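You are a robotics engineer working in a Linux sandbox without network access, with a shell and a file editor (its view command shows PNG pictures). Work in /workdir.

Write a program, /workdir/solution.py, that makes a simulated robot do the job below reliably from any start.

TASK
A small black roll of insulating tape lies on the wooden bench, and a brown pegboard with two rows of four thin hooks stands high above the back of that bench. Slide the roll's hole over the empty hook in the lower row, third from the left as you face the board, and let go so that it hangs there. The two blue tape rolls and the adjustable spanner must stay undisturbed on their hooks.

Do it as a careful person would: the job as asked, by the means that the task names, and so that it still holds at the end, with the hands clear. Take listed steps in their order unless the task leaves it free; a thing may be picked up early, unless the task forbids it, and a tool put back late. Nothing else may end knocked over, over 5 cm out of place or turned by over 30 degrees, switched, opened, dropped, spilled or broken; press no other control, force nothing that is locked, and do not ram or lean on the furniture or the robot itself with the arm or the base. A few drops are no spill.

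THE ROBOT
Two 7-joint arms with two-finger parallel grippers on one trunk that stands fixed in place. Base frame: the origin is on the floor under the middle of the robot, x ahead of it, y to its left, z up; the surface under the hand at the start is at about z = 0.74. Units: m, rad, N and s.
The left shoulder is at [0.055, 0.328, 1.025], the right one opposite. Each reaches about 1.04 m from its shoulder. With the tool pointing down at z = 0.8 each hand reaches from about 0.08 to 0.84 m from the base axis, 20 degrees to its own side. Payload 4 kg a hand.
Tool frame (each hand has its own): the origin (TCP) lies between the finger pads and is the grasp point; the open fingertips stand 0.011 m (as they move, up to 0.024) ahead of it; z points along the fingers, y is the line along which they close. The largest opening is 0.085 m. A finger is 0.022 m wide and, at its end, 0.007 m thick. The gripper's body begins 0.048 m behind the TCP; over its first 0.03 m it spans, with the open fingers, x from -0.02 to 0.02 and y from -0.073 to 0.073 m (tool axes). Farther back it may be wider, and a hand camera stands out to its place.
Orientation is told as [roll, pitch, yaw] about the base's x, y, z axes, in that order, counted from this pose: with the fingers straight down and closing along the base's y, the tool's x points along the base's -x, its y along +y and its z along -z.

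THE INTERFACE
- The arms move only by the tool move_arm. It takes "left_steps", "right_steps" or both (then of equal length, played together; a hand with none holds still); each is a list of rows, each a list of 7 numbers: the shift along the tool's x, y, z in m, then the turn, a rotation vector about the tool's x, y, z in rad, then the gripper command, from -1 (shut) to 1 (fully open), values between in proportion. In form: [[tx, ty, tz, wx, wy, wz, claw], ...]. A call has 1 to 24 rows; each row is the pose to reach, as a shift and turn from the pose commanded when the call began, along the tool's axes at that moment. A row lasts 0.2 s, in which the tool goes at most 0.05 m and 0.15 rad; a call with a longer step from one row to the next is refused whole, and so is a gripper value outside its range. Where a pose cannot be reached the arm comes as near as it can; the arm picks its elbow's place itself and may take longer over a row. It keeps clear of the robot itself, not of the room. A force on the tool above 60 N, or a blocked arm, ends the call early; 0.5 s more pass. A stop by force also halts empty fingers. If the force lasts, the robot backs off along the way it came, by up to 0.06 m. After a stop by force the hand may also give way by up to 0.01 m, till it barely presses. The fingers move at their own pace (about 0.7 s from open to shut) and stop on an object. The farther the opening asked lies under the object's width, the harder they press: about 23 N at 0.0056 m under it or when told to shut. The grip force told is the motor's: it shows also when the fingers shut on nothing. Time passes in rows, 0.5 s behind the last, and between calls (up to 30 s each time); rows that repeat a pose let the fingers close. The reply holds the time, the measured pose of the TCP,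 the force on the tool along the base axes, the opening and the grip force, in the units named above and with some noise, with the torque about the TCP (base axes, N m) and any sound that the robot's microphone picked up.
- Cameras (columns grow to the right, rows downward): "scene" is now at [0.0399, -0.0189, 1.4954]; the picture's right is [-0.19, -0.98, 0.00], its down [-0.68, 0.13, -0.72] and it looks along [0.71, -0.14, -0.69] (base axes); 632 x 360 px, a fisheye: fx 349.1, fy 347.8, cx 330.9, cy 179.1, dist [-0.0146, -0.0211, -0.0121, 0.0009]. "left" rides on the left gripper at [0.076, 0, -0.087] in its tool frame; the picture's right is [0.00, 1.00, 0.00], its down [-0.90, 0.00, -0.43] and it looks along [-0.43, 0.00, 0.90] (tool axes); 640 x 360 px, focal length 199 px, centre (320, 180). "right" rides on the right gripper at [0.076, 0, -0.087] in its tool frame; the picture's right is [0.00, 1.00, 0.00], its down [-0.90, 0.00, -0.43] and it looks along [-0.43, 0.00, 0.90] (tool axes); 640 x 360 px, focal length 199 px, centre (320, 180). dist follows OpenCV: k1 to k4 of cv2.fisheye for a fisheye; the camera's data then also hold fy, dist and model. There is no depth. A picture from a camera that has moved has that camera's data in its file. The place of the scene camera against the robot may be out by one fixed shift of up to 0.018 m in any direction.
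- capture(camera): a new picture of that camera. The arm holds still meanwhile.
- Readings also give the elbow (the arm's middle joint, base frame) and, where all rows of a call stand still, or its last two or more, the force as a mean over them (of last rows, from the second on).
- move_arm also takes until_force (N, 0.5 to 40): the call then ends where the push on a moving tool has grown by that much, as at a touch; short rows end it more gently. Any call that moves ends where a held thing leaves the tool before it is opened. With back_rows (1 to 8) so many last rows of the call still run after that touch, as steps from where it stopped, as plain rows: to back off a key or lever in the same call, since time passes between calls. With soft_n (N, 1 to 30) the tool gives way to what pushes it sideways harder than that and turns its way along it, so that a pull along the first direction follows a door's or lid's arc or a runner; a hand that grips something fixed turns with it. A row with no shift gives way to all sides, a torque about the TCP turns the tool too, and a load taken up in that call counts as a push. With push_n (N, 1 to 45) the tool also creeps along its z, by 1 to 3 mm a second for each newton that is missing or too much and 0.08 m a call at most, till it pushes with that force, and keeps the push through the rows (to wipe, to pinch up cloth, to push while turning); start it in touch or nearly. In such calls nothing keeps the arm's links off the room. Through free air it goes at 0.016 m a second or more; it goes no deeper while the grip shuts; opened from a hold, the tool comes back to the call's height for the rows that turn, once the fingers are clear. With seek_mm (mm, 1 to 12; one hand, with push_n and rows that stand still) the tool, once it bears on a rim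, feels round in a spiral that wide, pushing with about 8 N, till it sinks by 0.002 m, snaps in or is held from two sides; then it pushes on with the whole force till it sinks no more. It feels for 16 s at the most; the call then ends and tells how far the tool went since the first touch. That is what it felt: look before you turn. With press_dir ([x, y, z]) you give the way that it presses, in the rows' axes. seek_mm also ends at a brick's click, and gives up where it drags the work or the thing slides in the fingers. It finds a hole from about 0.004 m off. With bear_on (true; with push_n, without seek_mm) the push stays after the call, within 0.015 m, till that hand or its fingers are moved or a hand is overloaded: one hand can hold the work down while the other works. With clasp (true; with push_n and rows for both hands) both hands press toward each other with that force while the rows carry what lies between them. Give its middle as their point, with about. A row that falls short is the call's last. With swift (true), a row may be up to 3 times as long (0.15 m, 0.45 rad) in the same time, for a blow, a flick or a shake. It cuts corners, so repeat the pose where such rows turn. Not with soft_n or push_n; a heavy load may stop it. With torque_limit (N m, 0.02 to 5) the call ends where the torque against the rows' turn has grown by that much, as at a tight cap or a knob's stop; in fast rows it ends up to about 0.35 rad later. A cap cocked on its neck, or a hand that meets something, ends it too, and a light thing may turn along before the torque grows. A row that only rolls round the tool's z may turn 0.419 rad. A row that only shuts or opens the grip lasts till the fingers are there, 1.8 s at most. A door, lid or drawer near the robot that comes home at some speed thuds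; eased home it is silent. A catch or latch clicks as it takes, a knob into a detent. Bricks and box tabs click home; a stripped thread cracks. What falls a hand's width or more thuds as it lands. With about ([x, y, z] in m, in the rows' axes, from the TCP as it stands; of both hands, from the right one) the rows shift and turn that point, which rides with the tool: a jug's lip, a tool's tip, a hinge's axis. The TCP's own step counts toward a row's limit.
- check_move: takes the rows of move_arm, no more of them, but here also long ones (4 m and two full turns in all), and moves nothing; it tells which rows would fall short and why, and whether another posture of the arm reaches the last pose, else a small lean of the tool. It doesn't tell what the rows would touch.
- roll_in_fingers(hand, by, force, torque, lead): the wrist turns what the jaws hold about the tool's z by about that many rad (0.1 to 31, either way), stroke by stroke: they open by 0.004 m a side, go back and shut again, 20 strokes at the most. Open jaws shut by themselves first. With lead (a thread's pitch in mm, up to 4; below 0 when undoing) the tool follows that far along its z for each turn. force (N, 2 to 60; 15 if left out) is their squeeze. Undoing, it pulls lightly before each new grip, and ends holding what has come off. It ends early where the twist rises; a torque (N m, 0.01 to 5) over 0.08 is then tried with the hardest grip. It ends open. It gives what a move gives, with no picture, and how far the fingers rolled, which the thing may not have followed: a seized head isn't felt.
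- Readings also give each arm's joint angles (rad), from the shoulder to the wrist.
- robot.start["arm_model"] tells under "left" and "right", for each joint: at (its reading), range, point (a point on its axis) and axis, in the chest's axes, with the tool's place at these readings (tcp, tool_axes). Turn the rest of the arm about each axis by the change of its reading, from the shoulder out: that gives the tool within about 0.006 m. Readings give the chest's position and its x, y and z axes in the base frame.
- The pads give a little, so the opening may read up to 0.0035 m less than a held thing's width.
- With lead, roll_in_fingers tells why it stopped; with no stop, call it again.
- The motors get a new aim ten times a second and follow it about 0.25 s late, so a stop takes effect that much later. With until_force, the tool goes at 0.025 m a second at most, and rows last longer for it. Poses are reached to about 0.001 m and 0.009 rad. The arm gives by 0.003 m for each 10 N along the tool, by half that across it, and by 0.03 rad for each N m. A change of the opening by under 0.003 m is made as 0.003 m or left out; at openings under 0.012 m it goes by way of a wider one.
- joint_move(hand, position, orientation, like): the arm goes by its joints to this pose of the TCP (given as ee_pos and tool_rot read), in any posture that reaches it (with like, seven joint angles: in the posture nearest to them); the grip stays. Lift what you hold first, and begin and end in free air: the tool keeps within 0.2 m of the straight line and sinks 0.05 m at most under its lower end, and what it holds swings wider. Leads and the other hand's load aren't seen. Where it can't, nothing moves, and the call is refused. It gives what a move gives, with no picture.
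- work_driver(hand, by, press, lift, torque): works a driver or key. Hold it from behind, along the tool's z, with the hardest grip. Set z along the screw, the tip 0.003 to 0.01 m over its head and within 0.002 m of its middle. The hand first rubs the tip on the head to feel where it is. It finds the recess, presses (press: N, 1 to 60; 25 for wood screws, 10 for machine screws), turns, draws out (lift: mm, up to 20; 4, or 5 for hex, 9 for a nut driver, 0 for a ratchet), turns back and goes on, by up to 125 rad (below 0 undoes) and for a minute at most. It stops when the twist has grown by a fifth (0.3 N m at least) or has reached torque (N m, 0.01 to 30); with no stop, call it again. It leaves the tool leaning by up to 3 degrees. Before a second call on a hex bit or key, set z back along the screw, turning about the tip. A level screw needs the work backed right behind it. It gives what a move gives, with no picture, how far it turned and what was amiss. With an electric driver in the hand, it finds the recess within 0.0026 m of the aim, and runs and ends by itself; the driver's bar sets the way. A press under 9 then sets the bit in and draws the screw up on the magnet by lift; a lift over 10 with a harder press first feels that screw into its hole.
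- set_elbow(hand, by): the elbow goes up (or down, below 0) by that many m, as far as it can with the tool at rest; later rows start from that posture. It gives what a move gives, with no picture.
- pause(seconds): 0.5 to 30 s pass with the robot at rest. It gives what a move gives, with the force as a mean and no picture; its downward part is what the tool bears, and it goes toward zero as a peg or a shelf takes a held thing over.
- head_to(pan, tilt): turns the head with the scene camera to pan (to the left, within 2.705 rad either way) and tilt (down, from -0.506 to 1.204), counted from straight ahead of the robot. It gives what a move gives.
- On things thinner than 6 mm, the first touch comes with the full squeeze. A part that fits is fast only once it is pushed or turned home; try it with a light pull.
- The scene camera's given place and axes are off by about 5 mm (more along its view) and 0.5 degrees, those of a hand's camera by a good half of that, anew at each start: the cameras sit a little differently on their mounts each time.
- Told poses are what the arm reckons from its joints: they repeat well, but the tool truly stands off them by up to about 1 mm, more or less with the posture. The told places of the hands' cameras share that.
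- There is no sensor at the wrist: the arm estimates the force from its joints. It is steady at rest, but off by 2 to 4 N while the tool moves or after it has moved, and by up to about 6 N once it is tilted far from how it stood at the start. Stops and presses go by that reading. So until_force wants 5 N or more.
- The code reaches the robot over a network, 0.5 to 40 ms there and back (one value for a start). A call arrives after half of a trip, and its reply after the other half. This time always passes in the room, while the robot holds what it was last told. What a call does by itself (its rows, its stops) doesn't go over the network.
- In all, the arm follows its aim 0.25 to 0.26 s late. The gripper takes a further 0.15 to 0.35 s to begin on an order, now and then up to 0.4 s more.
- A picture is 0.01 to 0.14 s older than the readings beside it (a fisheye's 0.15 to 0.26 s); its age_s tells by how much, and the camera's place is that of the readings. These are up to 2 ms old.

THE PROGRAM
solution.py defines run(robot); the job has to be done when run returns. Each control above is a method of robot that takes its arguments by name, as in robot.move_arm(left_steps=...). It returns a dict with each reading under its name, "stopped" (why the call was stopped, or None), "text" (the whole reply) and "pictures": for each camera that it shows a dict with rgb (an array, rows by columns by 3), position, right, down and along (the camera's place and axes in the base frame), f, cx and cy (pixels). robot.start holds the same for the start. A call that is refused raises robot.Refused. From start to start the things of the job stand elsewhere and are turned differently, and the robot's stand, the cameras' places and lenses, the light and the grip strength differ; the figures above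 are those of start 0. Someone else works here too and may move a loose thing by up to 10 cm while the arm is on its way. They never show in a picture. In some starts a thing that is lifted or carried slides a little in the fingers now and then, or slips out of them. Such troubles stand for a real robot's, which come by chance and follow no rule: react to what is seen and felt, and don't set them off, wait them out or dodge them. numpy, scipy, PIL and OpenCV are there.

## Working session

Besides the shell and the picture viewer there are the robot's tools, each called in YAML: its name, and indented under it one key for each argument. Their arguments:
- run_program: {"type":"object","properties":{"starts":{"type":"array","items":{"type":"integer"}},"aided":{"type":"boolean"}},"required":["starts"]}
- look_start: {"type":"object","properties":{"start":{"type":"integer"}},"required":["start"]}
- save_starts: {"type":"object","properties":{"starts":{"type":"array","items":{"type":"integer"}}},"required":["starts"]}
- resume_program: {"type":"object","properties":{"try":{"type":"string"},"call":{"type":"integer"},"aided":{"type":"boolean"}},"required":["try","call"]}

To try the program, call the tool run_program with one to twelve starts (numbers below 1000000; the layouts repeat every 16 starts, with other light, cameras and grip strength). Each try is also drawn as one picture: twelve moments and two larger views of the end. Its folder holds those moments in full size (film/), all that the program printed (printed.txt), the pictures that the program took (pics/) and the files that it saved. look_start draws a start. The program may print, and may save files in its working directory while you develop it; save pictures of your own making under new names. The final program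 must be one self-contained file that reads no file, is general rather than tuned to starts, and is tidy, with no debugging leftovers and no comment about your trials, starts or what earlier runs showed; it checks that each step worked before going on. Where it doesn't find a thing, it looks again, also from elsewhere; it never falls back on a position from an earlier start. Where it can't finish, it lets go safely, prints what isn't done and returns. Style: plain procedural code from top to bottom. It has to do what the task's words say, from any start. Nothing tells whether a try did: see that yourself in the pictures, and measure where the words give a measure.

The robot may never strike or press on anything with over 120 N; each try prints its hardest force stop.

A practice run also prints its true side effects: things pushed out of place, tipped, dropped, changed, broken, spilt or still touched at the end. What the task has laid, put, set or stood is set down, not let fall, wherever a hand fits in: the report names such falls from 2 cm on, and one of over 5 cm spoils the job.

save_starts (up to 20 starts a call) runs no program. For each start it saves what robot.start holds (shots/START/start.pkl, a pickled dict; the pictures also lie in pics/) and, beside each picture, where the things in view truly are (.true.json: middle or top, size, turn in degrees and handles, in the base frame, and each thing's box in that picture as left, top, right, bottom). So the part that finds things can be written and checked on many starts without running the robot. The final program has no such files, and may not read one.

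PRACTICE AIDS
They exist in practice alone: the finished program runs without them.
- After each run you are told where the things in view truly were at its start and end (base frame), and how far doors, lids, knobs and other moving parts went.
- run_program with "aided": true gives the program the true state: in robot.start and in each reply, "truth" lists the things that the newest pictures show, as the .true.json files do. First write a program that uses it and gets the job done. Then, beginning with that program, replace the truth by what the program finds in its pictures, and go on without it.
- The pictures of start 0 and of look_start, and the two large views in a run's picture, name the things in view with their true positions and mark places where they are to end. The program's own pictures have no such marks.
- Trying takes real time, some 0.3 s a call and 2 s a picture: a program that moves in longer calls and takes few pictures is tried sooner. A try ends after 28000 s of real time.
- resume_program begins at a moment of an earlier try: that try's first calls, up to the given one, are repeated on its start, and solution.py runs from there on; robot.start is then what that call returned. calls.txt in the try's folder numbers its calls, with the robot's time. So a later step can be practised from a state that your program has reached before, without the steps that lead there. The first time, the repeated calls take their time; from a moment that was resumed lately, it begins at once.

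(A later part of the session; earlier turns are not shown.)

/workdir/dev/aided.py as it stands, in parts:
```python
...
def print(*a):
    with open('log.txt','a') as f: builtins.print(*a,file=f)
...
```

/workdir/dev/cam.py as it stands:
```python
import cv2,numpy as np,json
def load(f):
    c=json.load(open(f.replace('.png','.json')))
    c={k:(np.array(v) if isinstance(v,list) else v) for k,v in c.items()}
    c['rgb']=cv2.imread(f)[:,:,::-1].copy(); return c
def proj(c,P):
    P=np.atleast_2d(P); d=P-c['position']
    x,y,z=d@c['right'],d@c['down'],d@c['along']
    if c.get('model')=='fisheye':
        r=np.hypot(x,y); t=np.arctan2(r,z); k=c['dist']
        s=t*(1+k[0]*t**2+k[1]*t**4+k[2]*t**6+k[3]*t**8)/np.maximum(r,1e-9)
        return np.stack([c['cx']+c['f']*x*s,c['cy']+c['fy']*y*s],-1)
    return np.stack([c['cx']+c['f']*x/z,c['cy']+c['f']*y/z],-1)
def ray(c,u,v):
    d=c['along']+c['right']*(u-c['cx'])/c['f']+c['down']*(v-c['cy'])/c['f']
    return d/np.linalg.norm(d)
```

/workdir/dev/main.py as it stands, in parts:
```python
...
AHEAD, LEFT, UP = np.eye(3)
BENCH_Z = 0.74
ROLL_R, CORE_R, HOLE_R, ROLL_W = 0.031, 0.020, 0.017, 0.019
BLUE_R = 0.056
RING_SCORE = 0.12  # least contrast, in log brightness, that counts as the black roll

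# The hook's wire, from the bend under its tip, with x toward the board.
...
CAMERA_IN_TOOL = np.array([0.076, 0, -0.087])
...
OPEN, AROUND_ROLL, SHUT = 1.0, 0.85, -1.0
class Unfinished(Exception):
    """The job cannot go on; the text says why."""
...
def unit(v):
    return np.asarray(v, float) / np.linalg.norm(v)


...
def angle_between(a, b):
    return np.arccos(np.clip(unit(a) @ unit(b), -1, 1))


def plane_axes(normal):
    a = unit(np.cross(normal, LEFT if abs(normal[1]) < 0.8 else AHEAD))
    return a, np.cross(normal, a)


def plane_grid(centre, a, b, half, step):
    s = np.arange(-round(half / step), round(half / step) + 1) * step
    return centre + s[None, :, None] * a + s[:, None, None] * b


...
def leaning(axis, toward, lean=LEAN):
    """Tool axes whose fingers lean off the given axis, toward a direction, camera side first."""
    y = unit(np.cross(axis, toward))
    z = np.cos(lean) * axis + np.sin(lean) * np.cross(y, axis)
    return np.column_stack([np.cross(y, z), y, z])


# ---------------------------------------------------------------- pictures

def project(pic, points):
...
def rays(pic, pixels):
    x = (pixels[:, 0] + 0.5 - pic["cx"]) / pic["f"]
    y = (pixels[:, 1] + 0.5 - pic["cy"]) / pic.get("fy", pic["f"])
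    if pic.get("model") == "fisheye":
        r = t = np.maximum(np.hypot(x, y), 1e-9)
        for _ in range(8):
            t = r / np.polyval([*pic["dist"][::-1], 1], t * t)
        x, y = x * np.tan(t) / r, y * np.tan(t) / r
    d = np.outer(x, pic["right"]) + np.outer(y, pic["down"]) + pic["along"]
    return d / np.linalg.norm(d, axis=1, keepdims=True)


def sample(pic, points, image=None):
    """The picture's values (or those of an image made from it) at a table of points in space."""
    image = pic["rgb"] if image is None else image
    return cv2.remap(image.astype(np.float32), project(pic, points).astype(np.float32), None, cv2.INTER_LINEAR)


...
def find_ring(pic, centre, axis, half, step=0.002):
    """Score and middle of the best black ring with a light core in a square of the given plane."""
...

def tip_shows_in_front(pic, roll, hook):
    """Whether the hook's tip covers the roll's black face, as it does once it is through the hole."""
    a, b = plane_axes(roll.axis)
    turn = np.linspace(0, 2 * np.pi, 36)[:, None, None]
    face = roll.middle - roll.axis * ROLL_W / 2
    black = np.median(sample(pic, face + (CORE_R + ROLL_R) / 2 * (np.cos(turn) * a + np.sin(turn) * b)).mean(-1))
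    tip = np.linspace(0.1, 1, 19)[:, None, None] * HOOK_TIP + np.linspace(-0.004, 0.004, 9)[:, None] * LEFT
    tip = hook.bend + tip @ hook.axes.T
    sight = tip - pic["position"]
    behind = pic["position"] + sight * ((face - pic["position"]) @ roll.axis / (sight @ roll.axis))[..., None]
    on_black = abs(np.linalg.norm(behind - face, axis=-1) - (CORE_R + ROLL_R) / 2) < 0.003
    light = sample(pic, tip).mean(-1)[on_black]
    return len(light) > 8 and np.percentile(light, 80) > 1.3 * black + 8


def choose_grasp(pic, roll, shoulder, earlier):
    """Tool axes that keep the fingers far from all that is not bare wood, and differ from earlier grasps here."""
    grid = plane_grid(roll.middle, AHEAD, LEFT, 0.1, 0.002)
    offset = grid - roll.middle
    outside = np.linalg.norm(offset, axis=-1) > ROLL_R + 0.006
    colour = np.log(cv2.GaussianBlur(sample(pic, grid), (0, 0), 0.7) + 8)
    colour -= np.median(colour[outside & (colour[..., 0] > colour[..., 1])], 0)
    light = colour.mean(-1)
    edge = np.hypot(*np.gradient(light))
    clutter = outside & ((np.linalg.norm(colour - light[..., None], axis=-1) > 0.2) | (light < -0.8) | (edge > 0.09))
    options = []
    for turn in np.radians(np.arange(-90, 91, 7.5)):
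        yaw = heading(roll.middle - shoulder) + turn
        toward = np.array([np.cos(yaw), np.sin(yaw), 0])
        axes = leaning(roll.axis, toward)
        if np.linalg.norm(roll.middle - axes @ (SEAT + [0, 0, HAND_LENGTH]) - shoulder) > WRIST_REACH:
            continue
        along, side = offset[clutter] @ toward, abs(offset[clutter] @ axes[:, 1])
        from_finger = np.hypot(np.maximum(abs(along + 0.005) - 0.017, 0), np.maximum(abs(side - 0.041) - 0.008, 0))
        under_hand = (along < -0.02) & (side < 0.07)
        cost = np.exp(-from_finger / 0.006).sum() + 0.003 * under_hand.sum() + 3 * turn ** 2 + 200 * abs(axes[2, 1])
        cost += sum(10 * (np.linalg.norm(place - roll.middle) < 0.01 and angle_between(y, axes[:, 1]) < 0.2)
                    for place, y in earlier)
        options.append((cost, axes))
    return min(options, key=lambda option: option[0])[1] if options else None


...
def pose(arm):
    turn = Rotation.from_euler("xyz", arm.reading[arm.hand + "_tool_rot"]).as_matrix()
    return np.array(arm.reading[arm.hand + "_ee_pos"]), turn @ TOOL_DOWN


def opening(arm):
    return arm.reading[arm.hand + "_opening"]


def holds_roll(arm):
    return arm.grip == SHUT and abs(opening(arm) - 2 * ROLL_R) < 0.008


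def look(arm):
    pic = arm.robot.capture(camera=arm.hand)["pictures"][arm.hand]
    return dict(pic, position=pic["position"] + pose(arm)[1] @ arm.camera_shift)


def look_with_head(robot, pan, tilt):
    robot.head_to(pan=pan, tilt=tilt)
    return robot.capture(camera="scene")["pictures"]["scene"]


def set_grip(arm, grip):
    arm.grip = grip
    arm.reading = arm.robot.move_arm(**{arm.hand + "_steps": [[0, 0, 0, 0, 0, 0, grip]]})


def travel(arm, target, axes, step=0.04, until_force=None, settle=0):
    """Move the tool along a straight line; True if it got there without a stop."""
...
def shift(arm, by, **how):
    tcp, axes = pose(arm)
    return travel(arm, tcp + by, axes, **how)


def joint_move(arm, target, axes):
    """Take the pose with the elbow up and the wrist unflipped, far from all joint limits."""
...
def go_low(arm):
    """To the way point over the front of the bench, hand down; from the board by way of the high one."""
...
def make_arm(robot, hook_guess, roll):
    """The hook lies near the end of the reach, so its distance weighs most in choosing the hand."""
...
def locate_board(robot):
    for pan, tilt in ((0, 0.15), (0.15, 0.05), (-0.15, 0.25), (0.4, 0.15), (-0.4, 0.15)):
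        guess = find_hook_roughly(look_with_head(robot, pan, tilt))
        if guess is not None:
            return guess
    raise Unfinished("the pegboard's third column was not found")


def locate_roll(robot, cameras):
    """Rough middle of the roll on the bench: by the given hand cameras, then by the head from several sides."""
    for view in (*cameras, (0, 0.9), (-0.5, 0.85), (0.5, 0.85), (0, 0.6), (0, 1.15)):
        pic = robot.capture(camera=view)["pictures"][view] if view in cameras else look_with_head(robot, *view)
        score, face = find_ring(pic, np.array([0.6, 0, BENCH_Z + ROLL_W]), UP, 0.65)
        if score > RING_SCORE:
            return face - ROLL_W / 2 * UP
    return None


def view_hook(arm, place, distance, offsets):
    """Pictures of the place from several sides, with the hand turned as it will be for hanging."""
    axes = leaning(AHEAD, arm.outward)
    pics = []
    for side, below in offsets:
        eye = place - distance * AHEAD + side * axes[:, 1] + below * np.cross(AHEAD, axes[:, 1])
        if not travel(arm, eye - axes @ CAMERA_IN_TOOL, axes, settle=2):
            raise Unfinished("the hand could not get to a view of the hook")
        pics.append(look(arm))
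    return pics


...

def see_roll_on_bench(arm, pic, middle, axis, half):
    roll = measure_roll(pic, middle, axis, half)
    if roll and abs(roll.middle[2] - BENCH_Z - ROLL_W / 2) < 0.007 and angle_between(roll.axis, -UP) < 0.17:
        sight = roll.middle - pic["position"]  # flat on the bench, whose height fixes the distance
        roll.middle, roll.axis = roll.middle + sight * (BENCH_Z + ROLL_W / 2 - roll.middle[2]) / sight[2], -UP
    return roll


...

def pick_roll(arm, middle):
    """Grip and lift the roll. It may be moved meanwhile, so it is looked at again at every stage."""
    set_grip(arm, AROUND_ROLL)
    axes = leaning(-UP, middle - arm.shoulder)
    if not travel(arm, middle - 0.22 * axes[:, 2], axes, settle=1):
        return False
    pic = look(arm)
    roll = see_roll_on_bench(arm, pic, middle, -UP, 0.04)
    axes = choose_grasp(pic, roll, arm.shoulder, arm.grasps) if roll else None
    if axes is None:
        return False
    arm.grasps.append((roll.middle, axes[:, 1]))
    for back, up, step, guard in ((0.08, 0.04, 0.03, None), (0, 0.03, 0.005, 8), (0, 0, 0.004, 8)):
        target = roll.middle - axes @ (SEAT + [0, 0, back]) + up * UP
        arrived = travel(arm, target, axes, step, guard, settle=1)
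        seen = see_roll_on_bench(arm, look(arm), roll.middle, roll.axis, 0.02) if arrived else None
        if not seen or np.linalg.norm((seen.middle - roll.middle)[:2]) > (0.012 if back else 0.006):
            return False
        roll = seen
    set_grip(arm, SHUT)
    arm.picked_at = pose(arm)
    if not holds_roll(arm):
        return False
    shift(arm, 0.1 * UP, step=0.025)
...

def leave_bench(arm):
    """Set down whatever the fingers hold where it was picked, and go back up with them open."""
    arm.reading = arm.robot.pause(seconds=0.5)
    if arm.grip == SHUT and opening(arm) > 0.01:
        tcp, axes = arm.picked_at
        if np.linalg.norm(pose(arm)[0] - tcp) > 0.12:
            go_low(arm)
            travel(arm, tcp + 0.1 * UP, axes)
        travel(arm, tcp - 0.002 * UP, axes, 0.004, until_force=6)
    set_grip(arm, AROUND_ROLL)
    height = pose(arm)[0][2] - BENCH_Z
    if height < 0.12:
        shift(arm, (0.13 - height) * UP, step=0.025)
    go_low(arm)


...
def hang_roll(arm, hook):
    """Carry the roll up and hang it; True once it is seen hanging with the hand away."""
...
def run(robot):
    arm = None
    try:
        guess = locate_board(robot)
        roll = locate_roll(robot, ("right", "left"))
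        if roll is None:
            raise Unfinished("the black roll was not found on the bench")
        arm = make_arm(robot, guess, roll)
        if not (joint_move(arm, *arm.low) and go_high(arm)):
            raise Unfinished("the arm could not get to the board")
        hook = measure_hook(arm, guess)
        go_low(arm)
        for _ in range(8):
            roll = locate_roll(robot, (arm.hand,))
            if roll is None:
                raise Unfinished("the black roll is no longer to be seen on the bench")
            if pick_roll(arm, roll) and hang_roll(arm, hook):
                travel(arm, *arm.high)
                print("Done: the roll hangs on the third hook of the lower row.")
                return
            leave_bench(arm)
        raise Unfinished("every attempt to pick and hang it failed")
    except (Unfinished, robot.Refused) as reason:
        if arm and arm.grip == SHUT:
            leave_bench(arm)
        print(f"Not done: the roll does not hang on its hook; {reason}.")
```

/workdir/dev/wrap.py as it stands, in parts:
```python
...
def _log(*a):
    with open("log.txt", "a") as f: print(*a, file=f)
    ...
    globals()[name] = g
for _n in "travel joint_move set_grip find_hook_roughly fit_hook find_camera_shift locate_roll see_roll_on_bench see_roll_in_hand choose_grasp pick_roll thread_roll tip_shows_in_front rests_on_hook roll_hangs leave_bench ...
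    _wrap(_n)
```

run_program:
  starts: [240,242,243,248,245]
  aided: true

```text
start 240: the program ran to its end; ended at 251 s after 206 calls; force stops 0; side effects: table tape was dropped, not set down; picture: runs/013_start240/film.png
truly, at the start (base frame, m): insulating tape middle [0.468, -0.071, 0.749], turned 165.0 degrees; bottom third pegboard hook top [0.964, -0.014, 1.426], turned -90.0 degrees; masking tape middle [0.974, -0.014, 1.542], turned 80.0 degrees; masking tape middle [0.974, 0.214, 1.389], turned 79.0 degrees; adjustable spanner middle [0.984, -0.27, 1.328], turned -175.0 degrees; ground jumper middle [0.434, -0.341, 0.748], turned -92.0 degrees; ground jumper middle [0.434, -0.294, 0.748], turned -89.0 degrees; battery pack middle [0.54, 0.33, 0.773], turned -84.0 degrees; ground jumper middle [0.434, -0.247, 0.748], turned -88.0 degrees; ground jumper middle [0.434, -0.2, 0.748], turned -93.0 degrees; battery pack middle [0.55, 0.215, 0.773], turned -97.0 degrees; spanner middle [0.534, -0.39, 0.744], turned 8.0 degrees
truly, at the end (base frame, m): insulating tape middle [0.557, -0.064, 0.749], turned 162.0 degrees; bottom third pegboard hook top [0.964, -0.014, 1.426], turned -90.0 degrees; masking tape middle [0.974, -0.014, 1.542], turned 80.0 degrees; masking tape middle [0.974, 0.214, 1.389], turned 79.0 degrees; adjustable spanner middle [0.984, -0.27, 1.328], turned -175.0 degrees; ground jumper middle [0.434, -0.2, 0.748], turned -94.0 degrees; lug crimper lever middle [0.796, -0.129, 1.076], turned to -0.0 degrees (shut 0.0, open 70.0); ground jumper middle [0.434, -0.247, 0.748], turned -88.0 degrees; ground jumper middle [0.434, -0.294, 0.748], turned -89.0 degrees; lug crimper ram middle [0.8, -0.06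, 0.97], slid to -0.0 (shut 0.0, open 0.057); ground jumper middle [0.434, -0.341, 0.748], turned -92.0 degrees; cordless screwdriver trigger middle [0.564, 0.021, 0.759], slid to -0.0 (shut 0.0, open 0.004); cordless screwdriver middle [0.561, 0.049, 0.759], turned -8.0 degrees; spanner middle [0.534, -0.39, 0.744], turned 8.0 degrees; battery pack middle [0.54, 0.33, 0.773], turned -84.0 degrees; battery pack middle [0.55, 0.215, 0.773], turned -97.0 degrees
truly, parts that move: lug crimper lever turns from 0 (shut) to 70 (open) degrees: -0 at the start, -0 to -0 on the way, -0 at the end; lug crimper ram slides from 0 (shut) to 57 (open) mm: -0 at the start, -0 to -0 on the way, -0 at the end; cordless screwdriver trigger slides from 0 (shut) to 4 (open) mm: -0 at the start, -0 to -0 on the way, -0 at the end; cordless screwdriver direction switch turns from 0 (shut) to 50 (open) degrees: -0 at the start, -0 to -0 on the way, -0 at the end; depth test block left screw slides from 0 (shut) to 18 (open) mm: 0 at the start, 0 to 0 on the way, 0 at the end; depth test block middle screw slides from 0 (shut) to 18 (open) mm: 0 at the start, 0 to 0 on the way, 0 at the end
[[0.491, -0.163, 0.749]] [[0.542, -0.14, 0.749]] [[0.545, -0.057, 0.749]] [[0.532, -0.12, 0.749]] [[0.553, -0.026, 0.749]] [[0.495, -0.079, 0.749]] [[0.493, -0.074, 0.749]] [[0.486, -0.107, 0.749]] [[0.509, -0.049, 0.749]] [[0.557, -0.064, 0.749]]

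start 242: the program ran to its end; ended at 254 s after 196 calls; force stops 0; side effects: table tape was dropped, not set down; picture: runs/013_start242/film.png
truly, at the start (base frame, m): insulating tape middle [0.501, 0.011, 0.749], turned 25.0 degrees; bottom third pegboard hook top [0.964, 0.036, 1.426], turned -90.0 degrees; masking tape middle [0.974, 0.036, 1.542], turned 80.0 degrees; masking tape middle [0.974, 0.264, 1.389], turned 79.0 degrees; adjustable spanner middle [0.984, -0.22, 1.328], turned -175.0 degrees; battery pack middle [0.54, 0.38, 0.773], turned -84.0 degrees; battery pack middle [0.55, 0.265, 0.773], turned -97.0 degrees; ground jumper middle [0.504, -0.291, 0.748], turned -92.0 degrees; ground jumper middle [0.504, -0.244, 0.748], turned -89.0 degrees; ground jumper middle [0.504, -0.197, 0.748], turned -88.0 degrees; ground jumper middle [0.504, -0.15, 0.748], turned -93.0 degrees
truly, at the end (base frame, m): insulating tape middle [0.489, 0.011, 0.771], turned -177.0 degrees; bottom third pegboard hook top [0.964, 0.036, 1.426], turned -90.0 degrees; masking tape middle [0.974, 0.036, 1.542], turned 80.0 degrees; masking tape middle [0.974, 0.264, 1.389], turned 79.0 degrees; adjustable spanner middle [0.984, -0.22, 1.328], turned -175.0 degrees; cordless screwdriver direction switch middle [0.574, 0.093, 0.787], turned to -0.0 degrees (shut 0.0, open 50.0); battery pack middle [0.55, 0.265, 0.773], turned -97.0 degrees; cordless screwdriver middle [0.561, 0.099, 0.759], turned -9.0 degrees; cordless screwdriver trigger middle [0.564, 0.071, 0.759], slid to -0.0 (shut 0.0, open 0.004); battery pack middle [0.54, 0.38, 0.773], turned -84.0 degrees; lug crimper ram middle [0.8, -0.01, 0.97], slid to -0.0 (shut 0.0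, open 0.057); ground jumper middle [0.504, -0.291, 0.748], turned -92.0 degrees; lug crimper lever middle [0.796, -0.079, 1.076], turned to -0.0 degrees (shut 0.0, open 70.0); ground jumper middle [0.504, -0.244, 0.748], turned -89.0 degrees; ground jumper middle [0.504, -0.197, 0.748], turned -88.0 degrees; ground jumper middle [0.504, -0.15, 0.748], turned -93.0 degrees
truly, parts that move: cordless screwdriver trigger slides from 0 (shut) to 4 (open) mm: -0 at the start, -0 to -0 on the way, -0 at the end; lug crimper ram slides from 0 (shut) to 57 (open) mm: -0 at the start, -0 to -0 on the way, -0 at the end; lug crimper lever turns from 0 (shut) to 70 (open) degrees: -0 at the start, -0 to -0 on the way, -0 at the end; cordless screwdriver direction switch turns from 0 (shut) to 50 (open) degrees: -0 at the start, -0 to -0 on the way, -0 at the end
[[0.489, -0.004, 0.749]] [[0.514, 0.054, 0.749]] [[0.559, -0.012, 0.749]] [[0.477, 0.043, 0.749]] [[0.466, -0.024, 0.749]] [[0.168, -0.346, 0.746]] [[0.482, 0.055, 0.749]] [[0.469, 0.043, 0.749]] [[0.493, -0.002, 0.749]] [[0.489, 0.011, 0.771]]

start 243: the program ran to its end; ended at 152 s after 130 calls; force stops 0; side effects: table tape was dropped, not set down; picture: runs/013_start243/film.png
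truly, at the start (base frame, m): insulating tape middle [0.471, -0.119, 0.749], turned -27.0 degrees; bottom third pegboard hook top [0.964, -0.064, 1.426], turned -90.0 degrees; masking tape middle [0.974, -0.064, 1.542], turned 80.0 degrees; masking tape middle [0.974, 0.164, 1.389], turned 79.0 degrees; adjustable spanner middle [0.984, -0.32, 1.328], turned -175.0 degrees; battery pack middle [0.54, 0.28, 0.773], turned -84.0 degrees; ground jumper middle [0.526, -0.344, 0.748], turned -89.0 degrees; ground jumper middle [0.526, -0.297, 0.748], turned -88.0 degrees; ground jumper middle [0.526, -0.391, 0.748], turned -92.0 degrees; ground jumper middle [0.526, -0.25, 0.748], turned -93.0 degrees; battery pack middle [0.55, 0.165, 0.773], turned -97.0 degrees; tag press lever middle [0.796, 0.451, 1.076], turned to -0.0 degrees (shut 0.0, open 70.0)
truly, at the end (base frame, m): insulating tape middle [0.5, -0.134, 0.771], turned 15.0 degrees; bottom third pegboard hook top [0.964, -0.064, 1.426], turned -90.0 degrees; masking tape middle [0.974, -0.064, 1.542], turned 80.0 degrees; masking tape middle [0.974, 0.164, 1.389], turned 79.0 degrees; adjustable spanner middle [0.984, -0.32, 1.328], turned -175.0 degrees; lug crimper lever middle [0.796, -0.179, 1.076], turned to -0.0 degrees (shut 0.0, open 70.0); ground jumper middle [0.526, -0.251, 0.748], turned -93.0 degrees; ground jumper middle [0.526, -0.297, 0.748], turned -88.0 degrees; lug crimper ram middle [0.8, -0.11, 0.97], slid to -0.0 (shut 0.0, open 0.057); ground jumper middle [0.526, -0.344, 0.748], turned -89.0 degrees; cordless screwdriver trigger middle [0.564, -0.029, 0.759], slid to -0.0 (shut 0.0, open 0.004); cordless screwdriver middle [0.561, -0.001, 0.759], turned -8.0 degrees; ground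 jumper middle [0.526, -0.391, 0.748], turned -92.0 degrees; battery pack middle [0.54, 0.28, 0.773], turned -84.0 degrees; spanner middle [0.626, -0.44, 0.744], turned 8.0 degrees; battery pack middle [0.55, 0.165, 0.773], turned -97.0 degrees
truly, parts that move: tag press lever turns from 0 (shut) to 70 (open) degrees: -0 at the start, -0 to -0 on the way, -0 at the end; lug crimper lever turns from 0 (shut) to 70 (open) degrees: -0 at the start, -0 to -0 on the way, -0 at the end; lug crimper ram slides from 0 (shut) to 57 (open) mm: -0 at the start, -0 to -0 on the way, -0 at the end; cordless screwdriver trigger slides from 0 (shut) to 4 (open) mm: -0 at the start, -0 to -0 on the way, -0 at the end; cordless screwdriver direction switch turns from 0 (shut) to 50 (open) degrees: -0 at the start, -0 to -0 on the way, -0 at the end; depth test block left screw slides from 0 (shut) to 18 (open) mm: 0 at the start, 0 to 0 on the way, 0 at the end
[[0.567, -0.183, 0.749]] [[0.39, -0.032, 0.749]] [[0.53, -0.199, 0.749]] [[0.415, 0.121, 0.749]] [[0.5, -0.134, 0.771]] FAIL

start 248: the program ran to its end; ended at 112 s after 92 calls; force stops 0; side effects: table tape was dropped, not set down; picture: runs/013_start248/film.png
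truly, at the start (base frame, m): insulating tape middle [0.56, -0.095, 0.749], turned -43.0 degrees; bottom third pegboard hook top [0.964, 0.036, 1.426], turned -90.0 degrees; masking tape middle [0.974, 0.036, 1.542], turned 80.0 degrees; masking tape middle [0.974, 0.264, 1.389], turned 79.0 degrees; adjustable spanner middle [0.984, -0.22, 1.328], turned -175.0 degrees; battery pack middle [0.54, 0.38, 0.773], turned -84.0 degrees; battery pack middle [0.55, 0.265, 0.773], turned -97.0 degrees; ground jumper middle [0.57, -0.323, 0.748], turned -92.0 degrees; ground jumper middle [0.57, -0.276, 0.748], turned -89.0 degrees; ground jumper middle [0.57, -0.229, 0.748], turned -88.0 degrees
truly, at the end (base frame, m): insulating tape middle [0.501, 0.169, 0.771], turned -17.0 degrees; bottom third pegboard hook top [0.964, 0.036, 1.426], turned -90.0 degrees; masking tape middle [0.974, 0.036, 1.542], turned 80.0 degrees; masking tape middle [0.974, 0.264, 1.389], turned 79.0 degrees; adjustable spanner middle [0.984, -0.22, 1.328], turned -175.0 degrees; battery pack middle [0.55, 0.265, 0.773], turned -97.0 degrees; cordless screwdriver middle [0.561, 0.098, 0.759], turned -8.0 degrees; cordless screwdriver trigger middle [0.564, 0.071, 0.759], slid to -0.0 (shut 0.0, open 0.004); battery pack middle [0.54, 0.38, 0.773], turned -84.0 degrees; lug crimper ram middle [0.8, -0.01, 0.97], slid to -0.0 (shut 0.0, open 0.057); lug crimper lever middle [0.796, -0.079, 1.076], turned to -0.0 degrees (shut 0.0, open 70.0); ground jumper middle [0.57, -0.323, 0.748], turned -92.0 degrees; ground jumper middle [0.57, -0.276, 0.748], turned -89.0 degrees; ground jumper middle [0.57, -0.229, 0.748], turned -88.0 degrees
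truly, parts that move: cordless screwdriver trigger slides from 0 (shut) to 4 (open) mm: -0 at the start, -0 to -0 on the way, -0 at the end; lug crimper ram slides from 0 (shut) to 57 (open) mm: -0 at the start, -0 to -0 on the way, -0 at the end; lug crimper lever turns from 0 (shut) to 70 (open) degrees: -0 at the start, -0 to -0 on the way, -0 at the end; cordless screwdriver direction switch turns from 0 (shut) to 50 (open) degrees: -0 at the start, -0 to -0 on the way, -0 at the end
[[0.47, -0.006, 0.749]] [[0.429, 0.227, 0.749]] [[0.501, 0.169, 0.771]] FAIL

start 245: the program ran to its end; ended at 230 s after 194 calls; force stops 0; side effects: table tape was dropped, not set down; picture: runs/013_start245/film.png
truly, at the start (base frame, m): insulating tape middle [0.511, -0.104, 0.749], turned 100.0 degrees; bottom third pegboard hook top [0.964, -0.064, 1.426], turned -90.0 degrees; masking tape middle [0.974, -0.064, 1.542], turned 80.0 degrees; masking tape middle [0.974, 0.164, 1.389], turned 79.0 degrees; adjustable spanner middle [0.984, -0.32, 1.328], turned -175.0 degrees; ground jumper middle [0.426, -0.344, 0.748], turned -89.0 degrees; ground jumper middle [0.426, -0.297, 0.748], turned -88.0 degrees; ground jumper middle [0.426, -0.391, 0.748], turned -92.0 degrees; ground jumper middle [0.426, -0.25, 0.748], turned -93.0 degrees; battery pack middle [0.54, 0.28, 0.773], turned -84.0 degrees; spanner middle [0.526, -0.44, 0.744], turned 8.0 degrees; battery pack middle [0.55, 0.165, 0.773], turned -97.0 degrees; tag press lever middle [0.796, 0.451, 1.076], turned to -0.0 degrees (shut 0.0, open 70.0)
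truly, at the end (base frame, m): insulating tape middle [0.553, -0.135, 0.771], turned -171.0 degrees; bottom third pegboard hook top [0.964, -0.064, 1.426], turned -90.0 degrees; masking tape middle [0.974, -0.064, 1.542], turned 80.0 degrees; masking tape middle [0.974, 0.164, 1.389], turned 79.0 degrees; adjustable spanner middle [0.984, -0.32, 1.328], turned -175.0 degrees; lug crimper lever middle [0.796, -0.179, 1.076], turned to -0.0 degrees (shut 0.0, open 70.0); ground jumper middle [0.426, -0.25, 0.748], turned -93.0 degrees; ground jumper middle [0.426, -0.297, 0.748], turned -88.0 degrees; lug crimper ram middle [0.8, -0.11, 0.97], slid to -0.0 (shut 0.0, open 0.057); ground jumper middle [0.426, -0.344, 0.748], turned -89.0 degrees; cordless screwdriver trigger middle [0.564, -0.029, 0.759], slid to -0.0 (shut 0.0, open 0.004); cordless screwdriver middle [0.561, -0.001, 0.759], turned -8.0 degrees; ground jumper middle [0.426, -0.391, 0.748], turned -92.0 degrees; battery pack middle [0.54, 0.28, 0.773], turned -84.0 degrees; spanner middle [0.526, -0.44, 0.744], turned 8.0 degrees; battery pack middle [0.55, 0.165, 0.773], turned -97.0 degrees
truly, parts that move: tag press lever turns from 0 (shut) to 70 (open) degrees: -0 at the start, -0 to -0 on the way, -0 at the end; lug crimper lever turns from 0 (shut) to 70 (open) degrees: -0 at the start, -0 to -0 on the way, -0 at the end; lug crimper ram slides from 0 (shut) to 57 (open) mm: -0 at the start, -0 to -0 on the way, -0 at the end; cordless screwdriver trigger slides from 0 (shut) to 4 (open) mm: -0 at the start, -0 to -0 on the way, -0 at the end; cordless screwdriver direction switch turns from 0 (shut) to 50 (open) degrees: -0 at the start, -0 to -0 on the way, 0 at the end; depth test block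 left screw slides from 0 (shut) to 18 (open) mm: 0 at the start, 0 to 0 on the way, 0 at the end
[[0.512, -0.11, 0.749]] [[0.514, -0.053, 0.749]] [[0.535, -0.089, 0.749]] [[0.457, -0.198, 0.749]] [[0.55, -0.075, 0.749]] [[0.524, -0.118, 0.749]] [[0.521, -0.131, 0.749]] [[0.492, -0.096, 0.749]] [[0.522, -0.131, 0.749]] [[0.553, -0.135, 0.771]]
```

```bash
cd /workdir; grep TRUTH runs/013_start243/log.txt | tail -1; grep -A8 "0.168" runs/013_start242/log.txt | head -12 | cut -c1-250; python3 - <<'E'
from PIL import Image
import pickle,glob
ims=[]
for s in (243,248):
    V=pickle.load(open(f'runs/013_start{s}/views.pkl','rb'))
    ims+=[Image.fromarray(p['rgb']).resize((640,360)) for T,p in V]
W=Image.new('RGB',(1280,720))
for i,im in enumerate(ims): W.paste(im,((i%2)*640,(i//2)*360))
W.save('/tmp/m.png')
E
```

```text
TRUTH [{'name': 'insulating tape', 'centre': [0.5, -0.134, 0.771], 'size': [0.062, 0.062, 0.019], 'yaw': 15.0, 'tilt': 90, 'foot_top_z': [0.729, 0.813]}]
TRUTH [{'name': 'insulating tape', 'centre': [0.168, -0.346, 0.746], 'size': [0.062, 0.062, 0.019], 'yaw': -179.0, 'tilt': 153, 'foot_top_z': [0.724, 0.769]}]
locate_roll [ 0.168  -0.344   0.7495]  cpu=1.91
set_grip None t=154.8 p=[0.482  0.1872 1.0654] q=[ 1.43  0.03  1.15  1.88 -0.05  0.82  0.06] F=[-0.1, 0.5, 0.0] o=0.0787 None  
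travel True t=158.6 p=[ 0.153  -0.2529  0.9496] err=[ 0.4 -0.6  0.7] q=[ 1.72  0.5   0.46  1.67 -0.41  0.61  0.33] F=[0.3, 1.4, -0.7] o=0.0787 None  
see_roll_on_bench {'middle': '[ 0.1727 -0.3418  0.7473]', 'axis': '[-0.4381 -0.0033 -0.8989]'}  
choose_grasp z[-0.734 -0.197 -0.65 ] x[-0.538 -0.414  0.734]  
travel True t=161.7 p=[ 0.2448 -0.3224  0.8507] err=[1.3 0.6 0.1] q=[ 0.89  1.39 -0.42  0.39 -0.41  1.65  1.61] F=[-1.4, -0.5, 1.9] o=0.0787 None  
see_roll_on_bench {'middle': '[ 0.1722 -0.3453  0.7457]', 'axis': '[-0.4753 -0.0019 -0.8798]'}  
travel True t=166.4 p=[ 0.1831 -0.342   0.7864] err=[-1.1  0.2 -0.6] q=[ 0.95  1.41 -0.43  0.57 -0.41  1.43  1.66] F=[-1.6, -1.8, 1.5] o=0.0787 None  
see_roll_on_bench {'middle': '[ 0.1718 -0.3447  0.7456]', 'axis': '[-0.4672 -0.0034 -0.8841]'}  
```

View /tmp/m.png

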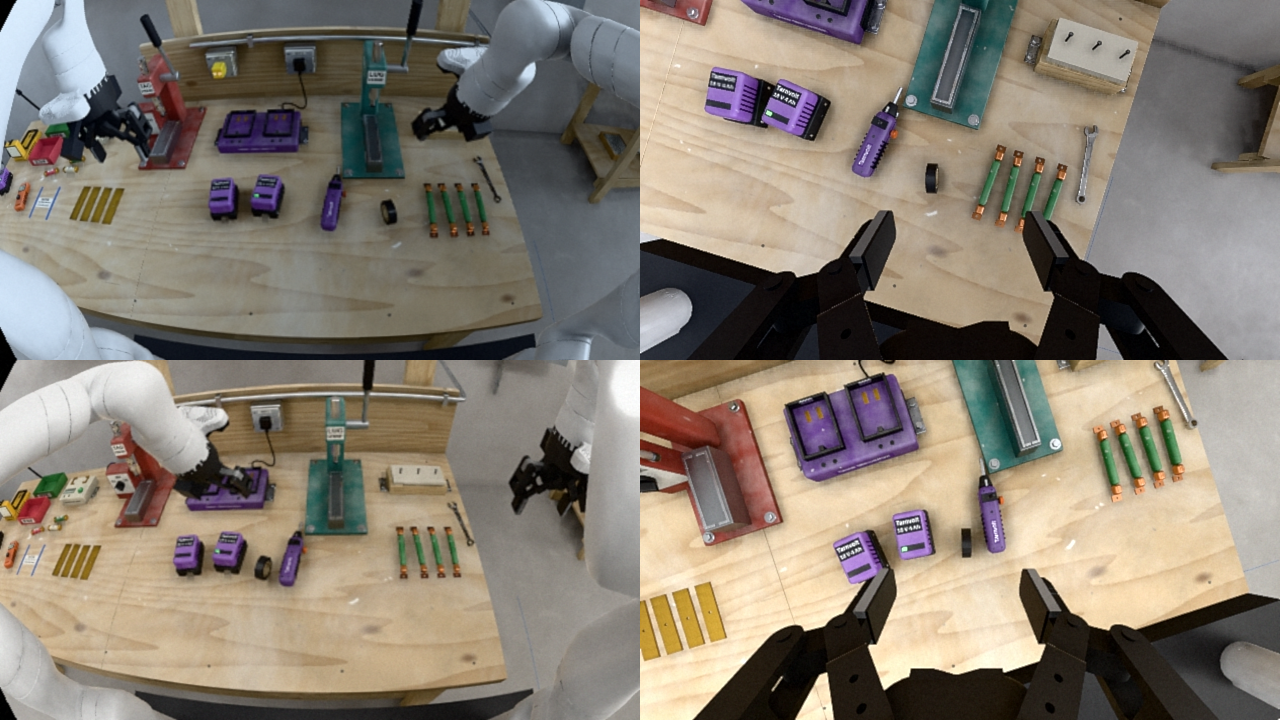

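```bash
cd /workdir; cat > dev/stand.py <<'E'
import sys,glob,pickle; sys.path.insert(0,'dev')
from main import *
from cam import load
np.set_printoptions(precision=3,suppress=True,linewidth=200)
def cands(pic, tilts=(90,70,50)):
    lightest = cv2.GaussianBlur(cv2.resize(pic["rgb"], None, fx=2, fy=2), (0, 0), 1.2).max(-1)
    black = cv2.morphologyEx((lightest < 0.36 * np.percentile(lightest, 70)).astype(np.uint8), cv2.MORPH_OPEN, np.ones((3, 3), np.uint8))
    turn = np.linspace(0, 2 * np.pi, 24)[:, None]
    out=[]
    for contour in cv2.findContours(black, cv2.RETR_LIST, cv2.CHAIN_APPROX_SIMPLE)[0]:
        patch = (cv2.convexHull(contour)[:, 0].astype(np.float32) - 0.5) / 2
        m = cv2.moments(patch)
        if not 60 < m["m00"] < 8000: continue
        sight = rays(pic, np.array([[m["m10"], m["m01"]]]) / m["m00"])[0]
        middle = pic["position"] + sight * (BENCH_Z + ROLL_R - pic["position"][2]) / sight[2]
        if sight[2] > -0.3: continue
        best=(0,)
        for tilt in np.radians(tilts):
          for yaw in np.radians(np.arange(0,360 if tilt<1.5 else 180,5)):
            axis = np.array([np.cos(yaw)*np.sin(tilt), np.sin(yaw)*np.sin(tilt), -np.cos(tilt)])
            a, b = plane_axes(axis)
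            rim = middle + ROLL_R * (np.cos(turn) * a + np.sin(turn) * b)
            outline = cv2.convexHull(project(pic, np.r_[rim + axis * ROLL_W / 2, rim - axis * ROLL_W / 2]).astype(np.float32))
            common = cv2.intersectConvexConvex(patch, outline)[0]
            iou = common / (m["m00"] + cv2.contourArea(outline) - common)
            if iou>best[0]: best=(round(iou,2),middle,round(np.degrees(tilt)),round(np.degrees(yaw)),round(cv2.contourArea(contour)/4/m["m00"],2))
        out.append(best)
    return sorted(out,key=lambda b:-b[0]),black
if __name__=='__main__':
    ims=[]
    for s in (243,248):
        for T,p in pickle.load(open(f'runs/013_start{s}/views.pkl','rb')):
            c,b=cands(p); print(s,T and T[0]['centre']); [print('   ',x) for x in c[:4]]
            ims.append(cv2.resize(b*255,(640,360)))
    cv2.imwrite('/tmp/m.png',np.vstack([np.hstack(ims[:2]),np.hstack(ims[2:])]))
    for s in (242,245):
        f=sorted(glob.glob(f'runs/013_start{s}/pics/*scene.png'))[-1]
        c,b=cands(load(f)); print(f); [print('   ',x) for x in c[:4]]
E
python3 dev/stand.py
```

```text
243 [0.5, -0.134, 0.771]
    (0.87, array([ 0.493, -0.132,  0.771]), 70, 85, 0.73)
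    (0.81, array([ 0.789, -1.109,  0.771]), 50, 135, 0.81)
    (0.72, array([0.769, 0.091, 0.771]), 90, 90, 0.76)
    (0.72, array([1.075, 0.894, 0.771]), 90, 130, 0.71)
243 [0.5, -0.134, 0.771]
    (0.79, array([0.775, 0.085, 0.771]), 50, 265, 0.93)
    (0.76, array([ 0.5  , -0.132,  0.771]), 90, 105, 0.87)
    (0.7, array([0.774, 0.162, 0.771]), 50, 190, 0.6)
    (0.65, array([0.547, 0.127, 0.771]), 50, 265, 0.9)
248 [0.501, 0.169, 0.771]
    (0.88, array([1.155, 0.261, 0.771]), 70, 305, 0.92)
    (0.84, array([0.505, 0.176, 0.771]), 90, 80, 0.7)
    (0.75, array([0.673, 0.007, 0.771]), 50, 95, 0.58)
    (0.73, array([0.783, 0.198, 0.771]), 70, 275, 0.85)
248 [0.501, 0.169, 0.771]
    (0.82, array([0.503, 0.171, 0.771]), 90, 75, 0.96)
    (0.62, array([0.82 , 0.389, 0.771]), 50, 65, 0.95)
    (0.59, array([0.818, 0.266, 0.771]), 50, 0, 0.96)
    (0.58, array([0.616, 0.095, 0.771]), 90, 60, 0.57)
runs/013_start242/pics/223_scene.png
    (0.84, array([1.137, 0.246, 0.771]), 70, 25, 0.8)
    (0.83, array([0.775, 0.19 , 0.771]), 70, 280, 0.83)
    (0.81, array([0.594, 0.086, 0.771]), 70, 220, 0.68)
    (0.79, array([0.487, 0.012, 0.771]), 90, 90, 0.96)
runs/013_start245/pics/218_scene.png
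    (0.9, array([ 0.544, -0.144,  0.771]), 70, 85, 0.81)
    (0.82, array([0.76 , 0.077, 0.771]), 90, 90, 0.74)
    (0.78, array([0.815, 0.274, 0.771]), 50, 350, 0.95)
    (0.74, array([ 0.588, -0.032,  0.771]), 70, 200, 0.48)
```

View /tmp/m.png

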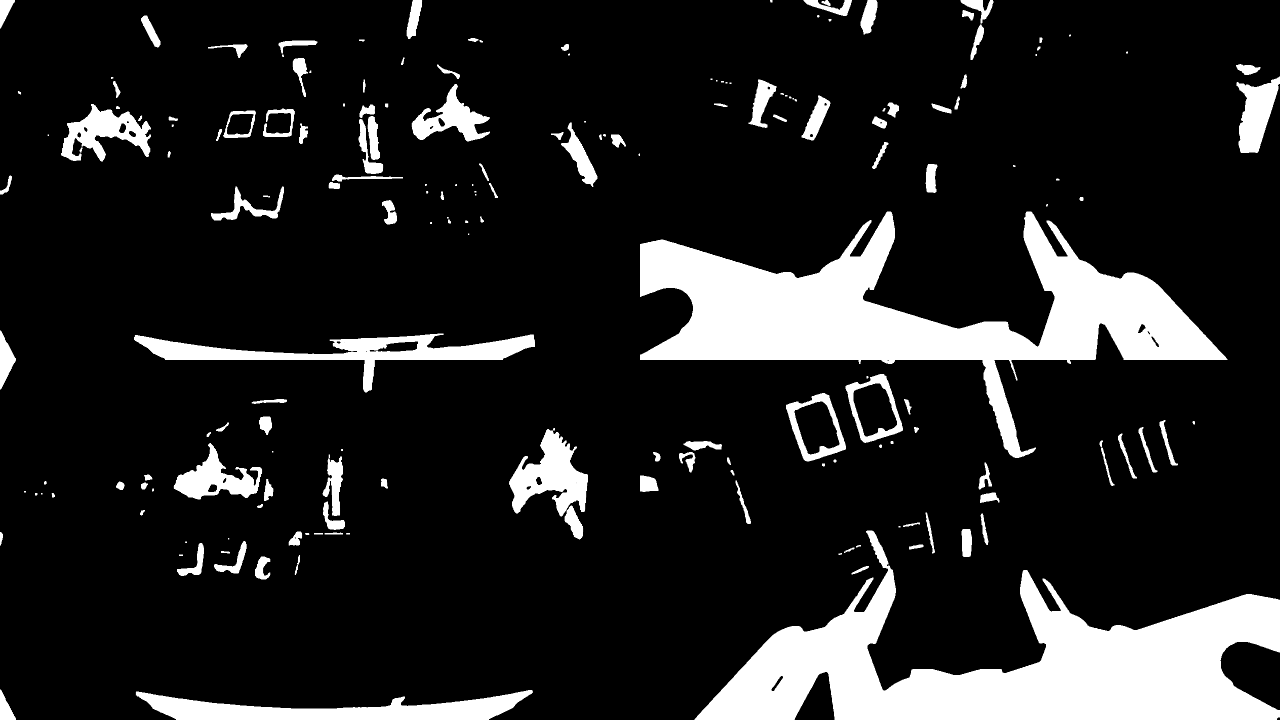

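```bash
cd /workdir; cp dev/main.py dev/main_v2.py; python3 - <<'E'
s=open('dev/main.py').read()
def rep(old,new):
    global s
    assert s.count(old)==1,old
    s=s.replace(old,new)
rep('''BLUE_R = 0.056
''','''BLUE_R = 0.056
SEARCH_MIDDLE, SEARCH_HALF = np.array([0.6, 0, BENCH_Z + ROLL_W]), 0.65  # square over the bench, within reach
''')
rep('''find_ring(pic, np.array([0.6, 0, BENCH_Z + ROLL_W]), UP, 0.65)''','''find_ring(pic, SEARCH_MIDDLE, UP, SEARCH_HALF)''')
rep('''def tip_shows_in_front(''','''def black_map(pic, grid):
    lightest = cv2.GaussianBlur(sample(pic, grid), (0, 0), 0.7).max(-1)
    return (lightest < 0.42 * np.percentile(pic["rgb"].max(-1), 70)).astype(np.uint8)


def find_new_black(before, after):
    """The place on the bench that has turned black between two pictures from one pose, or None."""
    grid = plane_grid(SEARCH_MIDDLE, AHEAD, LEFT, SEARCH_HALF, 0.002)
    score, face = find_ring(before, SEARCH_MIDDLE, UP, SEARCH_HALF)
    others = cv2.dilate(black_map(before, grid), np.ones((7, 7), np.uint8))
    if score > RING_SCORE:
        others[np.linalg.norm(grid - face, axis=-1) < ROLL_R + 0.015] = 0
    density = cv2.GaussianBlur((black_map(after, grid) > others).astype(np.float32), (0, 0), 8)
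    best = np.unravel_index(density.argmax(), density.shape)
    return grid[best] if density[best] > 0.25 else None


def find_standing_roll(pic, near):
    """Middle and level axis of the roll on its edge, which from above is a black bar; or None."""
    grid = plane_grid(np.r_[near[:2], BENCH_Z + ROLL_R], AHEAD, LEFT, 0.08, 0.001)
    black = cv2.morphologyEx(black_map(pic, grid), cv2.MORPH_OPEN, np.ones((5, 5), np.uint8))
    count, labels = cv2.connectedComponents(black)
    for label in range(1, count):
        points = grid[labels == label]
        _, directions = np.linalg.eigh(np.cov(points.T))
        extent = points @ directions
        middle = directions @ (extent.min(0) + extent.max(0)) / 2
        _, width, length = np.ptp(extent, axis=0)
        if abs(length - 2 * ROLL_R) < 0.012 and width > 0.7 * ROLL_W and np.linalg.norm((middle - near)[:2]) < 0.03:
            return SimpleNamespace(middle=middle, axis=directions[:, 1])
    return None


def tip_shows_in_front(''')
rep('''def view_hook(''','''def survey_bench(arm):
    """The bench by the hand's and the head's camera, from the low way point."""
    set_grip(arm, AROUND_ROLL)
    return [look(arm), look_with_head(arm.robot, 0, 0.9)]


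def locate_fallen_roll(arm, survey):
    """A roll that has slipped out may show no ring; it is what has turned black since the survey."""
    for before, after in zip(survey, survey_bench(arm)):
        place = find_new_black(before, after)
        if place is not None:
            return place
    raise Unfinished("the black roll is no longer to be seen on the bench")


def view_hook(''')
rep('''def pick_roll(arm, middle):
    """Grip and lift the roll. It may be moved meanwhile, so it is looked at again at every stage."""
    set_grip(arm, AROUND_ROLL)
    axes = leaning(-UP, middle - arm.shoulder)
    if not travel(arm, middle - 0.22 * axes[:, 2], axes, settle=1):
        return False
    pic = look(arm)
    roll = see_roll_on_bench(arm, pic, middle, -UP, 0.04)
    axes = choose_grasp(pic, roll, arm.shoulder, arm.grasps) if roll else None
    if axes is None:
        return False
    arm.grasps.append((roll.middle, axes[:, 1]))
    for back, up, step, guard in ((0.08, 0.04, 0.03, None), (0, 0.03, 0.005, 8), (0, 0, 0.004, 8)):
''','''def inspect_place(arm, place):
    """A near picture of the place, and the roll if it lies there with its ring upward."""
    axes = leaning(-UP, place - arm.shoulder)
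    travel(arm, place - 0.22 * axes[:, 2], axes, settle=1)
    pic = look(arm)
    return pic, see_roll_on_bench(pic, place, -UP, 0.04)


def pick_roll(arm, pic, roll):
    """Grip and lift the roll. It may be moved meanwhile, so it is looked at again at every stage."""
    axes = choose_grasp(pic, roll, arm.shoulder, arm.grasps)
    if axes is None:
        return False
    arm.grasps.append((roll.middle, axes))
    for back, up, step, guard in ((0.08, 0.04, 0.01, 12), (0, 0.03, 0.005, 8), (0, 0, 0.004, 8)):
''')
rep('''def see_roll_on_bench(arm, pic, middle, axis, half):''','''def see_roll_on_bench(pic, middle, axis, half):''')
rep('''see_roll_on_bench(arm, look(arm), roll.middle''','''see_roll_on_bench(look(arm), roll.middle''')
rep('''        cost += sum(10 * (np.linalg.norm(place - roll.middle) < 0.01 and angle_between(y, axes[:, 1]) < 0.2)
                    for place, y in earlier)
''','''        cost += 10 * sum(np.linalg.norm(place - roll.middle) < 0.01 and angle_between(tried[:, 1], axes[:, 1]) < 0.2
                         for place, tried in earlier)
''')
rep('''def leave_bench(arm):
    """Set down whatever the fingers hold where it was picked, and go back up with them open."""
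    arm.reading = arm.robot.pause(seconds=0.5)
    if arm.grip == SHUT and opening(arm) > 0.01:
        tcp, axes = arm.picked_at
        if np.linalg.norm(pose(arm)[0] - tcp) > 0.12:
            go_low(arm)
            travel(arm, tcp + 0.1 * UP, axes)
        travel(arm, tcp - 0.002 * UP, axes, 0.004, until_force=6)
    set_grip(arm, AROUND_ROLL)
''','''def set_down(arm, tcp, axes):
    """Lower what the fingers hold until it touches, at about this pose of the tool, and open."""
    if np.linalg.norm((pose(arm)[0] - tcp)[:2]) > 0.01 or angle_between(pose(arm)[1][:, 2], axes[:, 2]) > 0.1:
        travel(arm, tcp + 0.1 * UP, axes)
    travel(arm, tcp - 0.003 * UP, axes, 0.004, until_force=6)
    set_grip(arm, AROUND_ROLL)


def lay_flat(arm, place):
    """If the roll stands on its edge here, grip it from above and lay it over where it first lay."""
    axes = leaning(-UP, place - arm.shoulder)
    travel(arm, place + 0.25 * UP - axes @ CAMERA_IN_TOOL, axes, 0.01, until_force=12, settle=1)
    roll = find_standing_roll(look(arm), place)
    if not roll:
        return
    axes = leaning(-UP, roll.axis * np.copysign(1, roll.axis @ (place - arm.shoulder)), np.radians(-15))
    for up, step, guard in ((0.09, 0.01, 12), (0.004, 0.004, 8)):
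        if not travel(arm, roll.middle + up * UP, axes, step, guard):
            return
    set_grip(arm, SHUT)
    arm.picked_at = pose(arm)
    if holds_roll(arm) and shift(arm, 0.1 * UP, step=0.025):
        middle, axes = arm.grasps[0] if arm.grasps else (roll.middle, axes)
        set_down(arm, np.r_[middle[:2], BENCH_Z + ROLL_R - 0.001], leaning(-UP, axes[:, 0], np.radians(37)))


def leave_bench(arm):
    """Put back whatever the fingers hold, and go up to the low way point with them open."""
    arm.reading = arm.robot.pause(seconds=0.5)
    if arm.grip == SHUT and opening(arm) > 0.01:
        if pose(arm)[0][2] > arm.low[0][2]:
            go_low(arm)
        set_down(arm, *arm.picked_at)
    set_grip(arm, AROUND_ROLL)
''')
rep('''        for _ in range(8):
            roll = locate_roll(robot, (arm.hand,))
            if roll is None:
                raise Unfinished("the black roll is no longer to be seen on the bench")
            if pick_roll(arm, roll) and hang_roll(arm, hook):
''','''        survey = survey_bench(arm)
        for _ in range(10):
            place = locate_roll(robot, (arm.hand,))
            if place is None:
                place = locate_fallen_roll(arm, survey)
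            pic, roll = inspect_place(arm, place)
            if roll is None:
                lay_flat(arm, place)
            elif pick_roll(arm, pic, roll) and hang_roll(arm, hook):
''')
rep('''        roll = locate_roll(robot, ("right", "left"))
        if roll is None:
            raise Unfinished("the black roll was not found on the bench")
        arm = make_arm(robot, guess, roll)
''','''        place = locate_roll(robot, ("right", "left"))
        if place is None:
            raise Unfinished("the black roll was not found on the bench")
        arm = make_arm(robot, guess, place)
''')
open('dev/main.py','w').write(s)
w=open('dev/wrap.py').read().replace("roll_hangs leave_bench","roll_hangs leave_bench find_new_black find_standing_roll lay_flat set_down")
open('dev/wrap.py','w').write(w)
E
cat > dev/drop_test.py <<'E'

# ======== drop experiment (development only) ========
def _truth(robot, cam):
    r = robot.capture(camera=cam)
    return [t for t in r.get("truth", []) if "insul" in t["name"] and t["centre"][2] < 1.3]
def run(robot):
    rng = np.random.default_rng(int(robot.start["pictures"]["scene"]["rgb"].sum()) % 100000)
    guess = locate_board(robot)
    arm = make_arm(robot, guess, locate_roll(robot, ("right", "left")))
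    joint_move(arm, *arm.low)
    survey = survey_bench(arm)
    out = []
    for k in range(7):
        ok = False
        for n in range(4):
            place = locate_roll(robot, (arm.hand,))
            try:
                if place is None: place = locate_fallen_roll(arm, survey)
            except Unfinished: break
            pic, roll = inspect_place(arm, place)
            if roll is None: lay_flat(arm, place)
            elif pick_roll(arm, pic, roll):
                ok = True; break
            leave_bench(arm)
        out.append(f"n={n+1};" if ok else "FAIL")
        if not ok or k == 6: break
        # let it fall, tilted at random, over a random spot
        spot = np.array([rng.uniform(0.44, 0.6), arm.low[0][1] * rng.uniform(-0.4, 1.5), rng.uniform(0.88, 0.95)])
        axes = Rotation.from_rotvec(rng.uniform(-0.8, 0.8) * UP).as_matrix() @ leaning(-UP, spot - arm.shoulder)
        axes = Rotation.from_rotvec(rng.uniform(-0.9, 0.9) * unit(axes[:, 0] * [1, 1, 0])).as_matrix() @ axes
        if k % 2:
            axes = Rotation.from_rotvec(rng.uniform(-0.8, 0.8) * UP).as_matrix() @ leaning(-UP, spot - arm.shoulder, -0.8)
            spot[0] -= 0.05; spot[2] = 0.9
        shift(arm, 0.08 * UP); travel(arm, spot + 0.03 * UP, axes)
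        set_grip(arm, OPEN); shift(arm, 0.08 * UP)
        leave_bench(arm)
        robot.head_to(pan=0, tilt=0.9)
        T = _truth(robot, "scene"); _log("TRUTH", T)
        out.append(str([np.round(t["centre"], 3).tolist() + [t.get("tilt", 0)] for t in T]).replace(" ", ""))
    print(" ".join(out))
E
cat dev/main.py dev/wrap.py dev/drop_test.py > solution.py; python3 -c "import solution"
```

```text
(no output)
```

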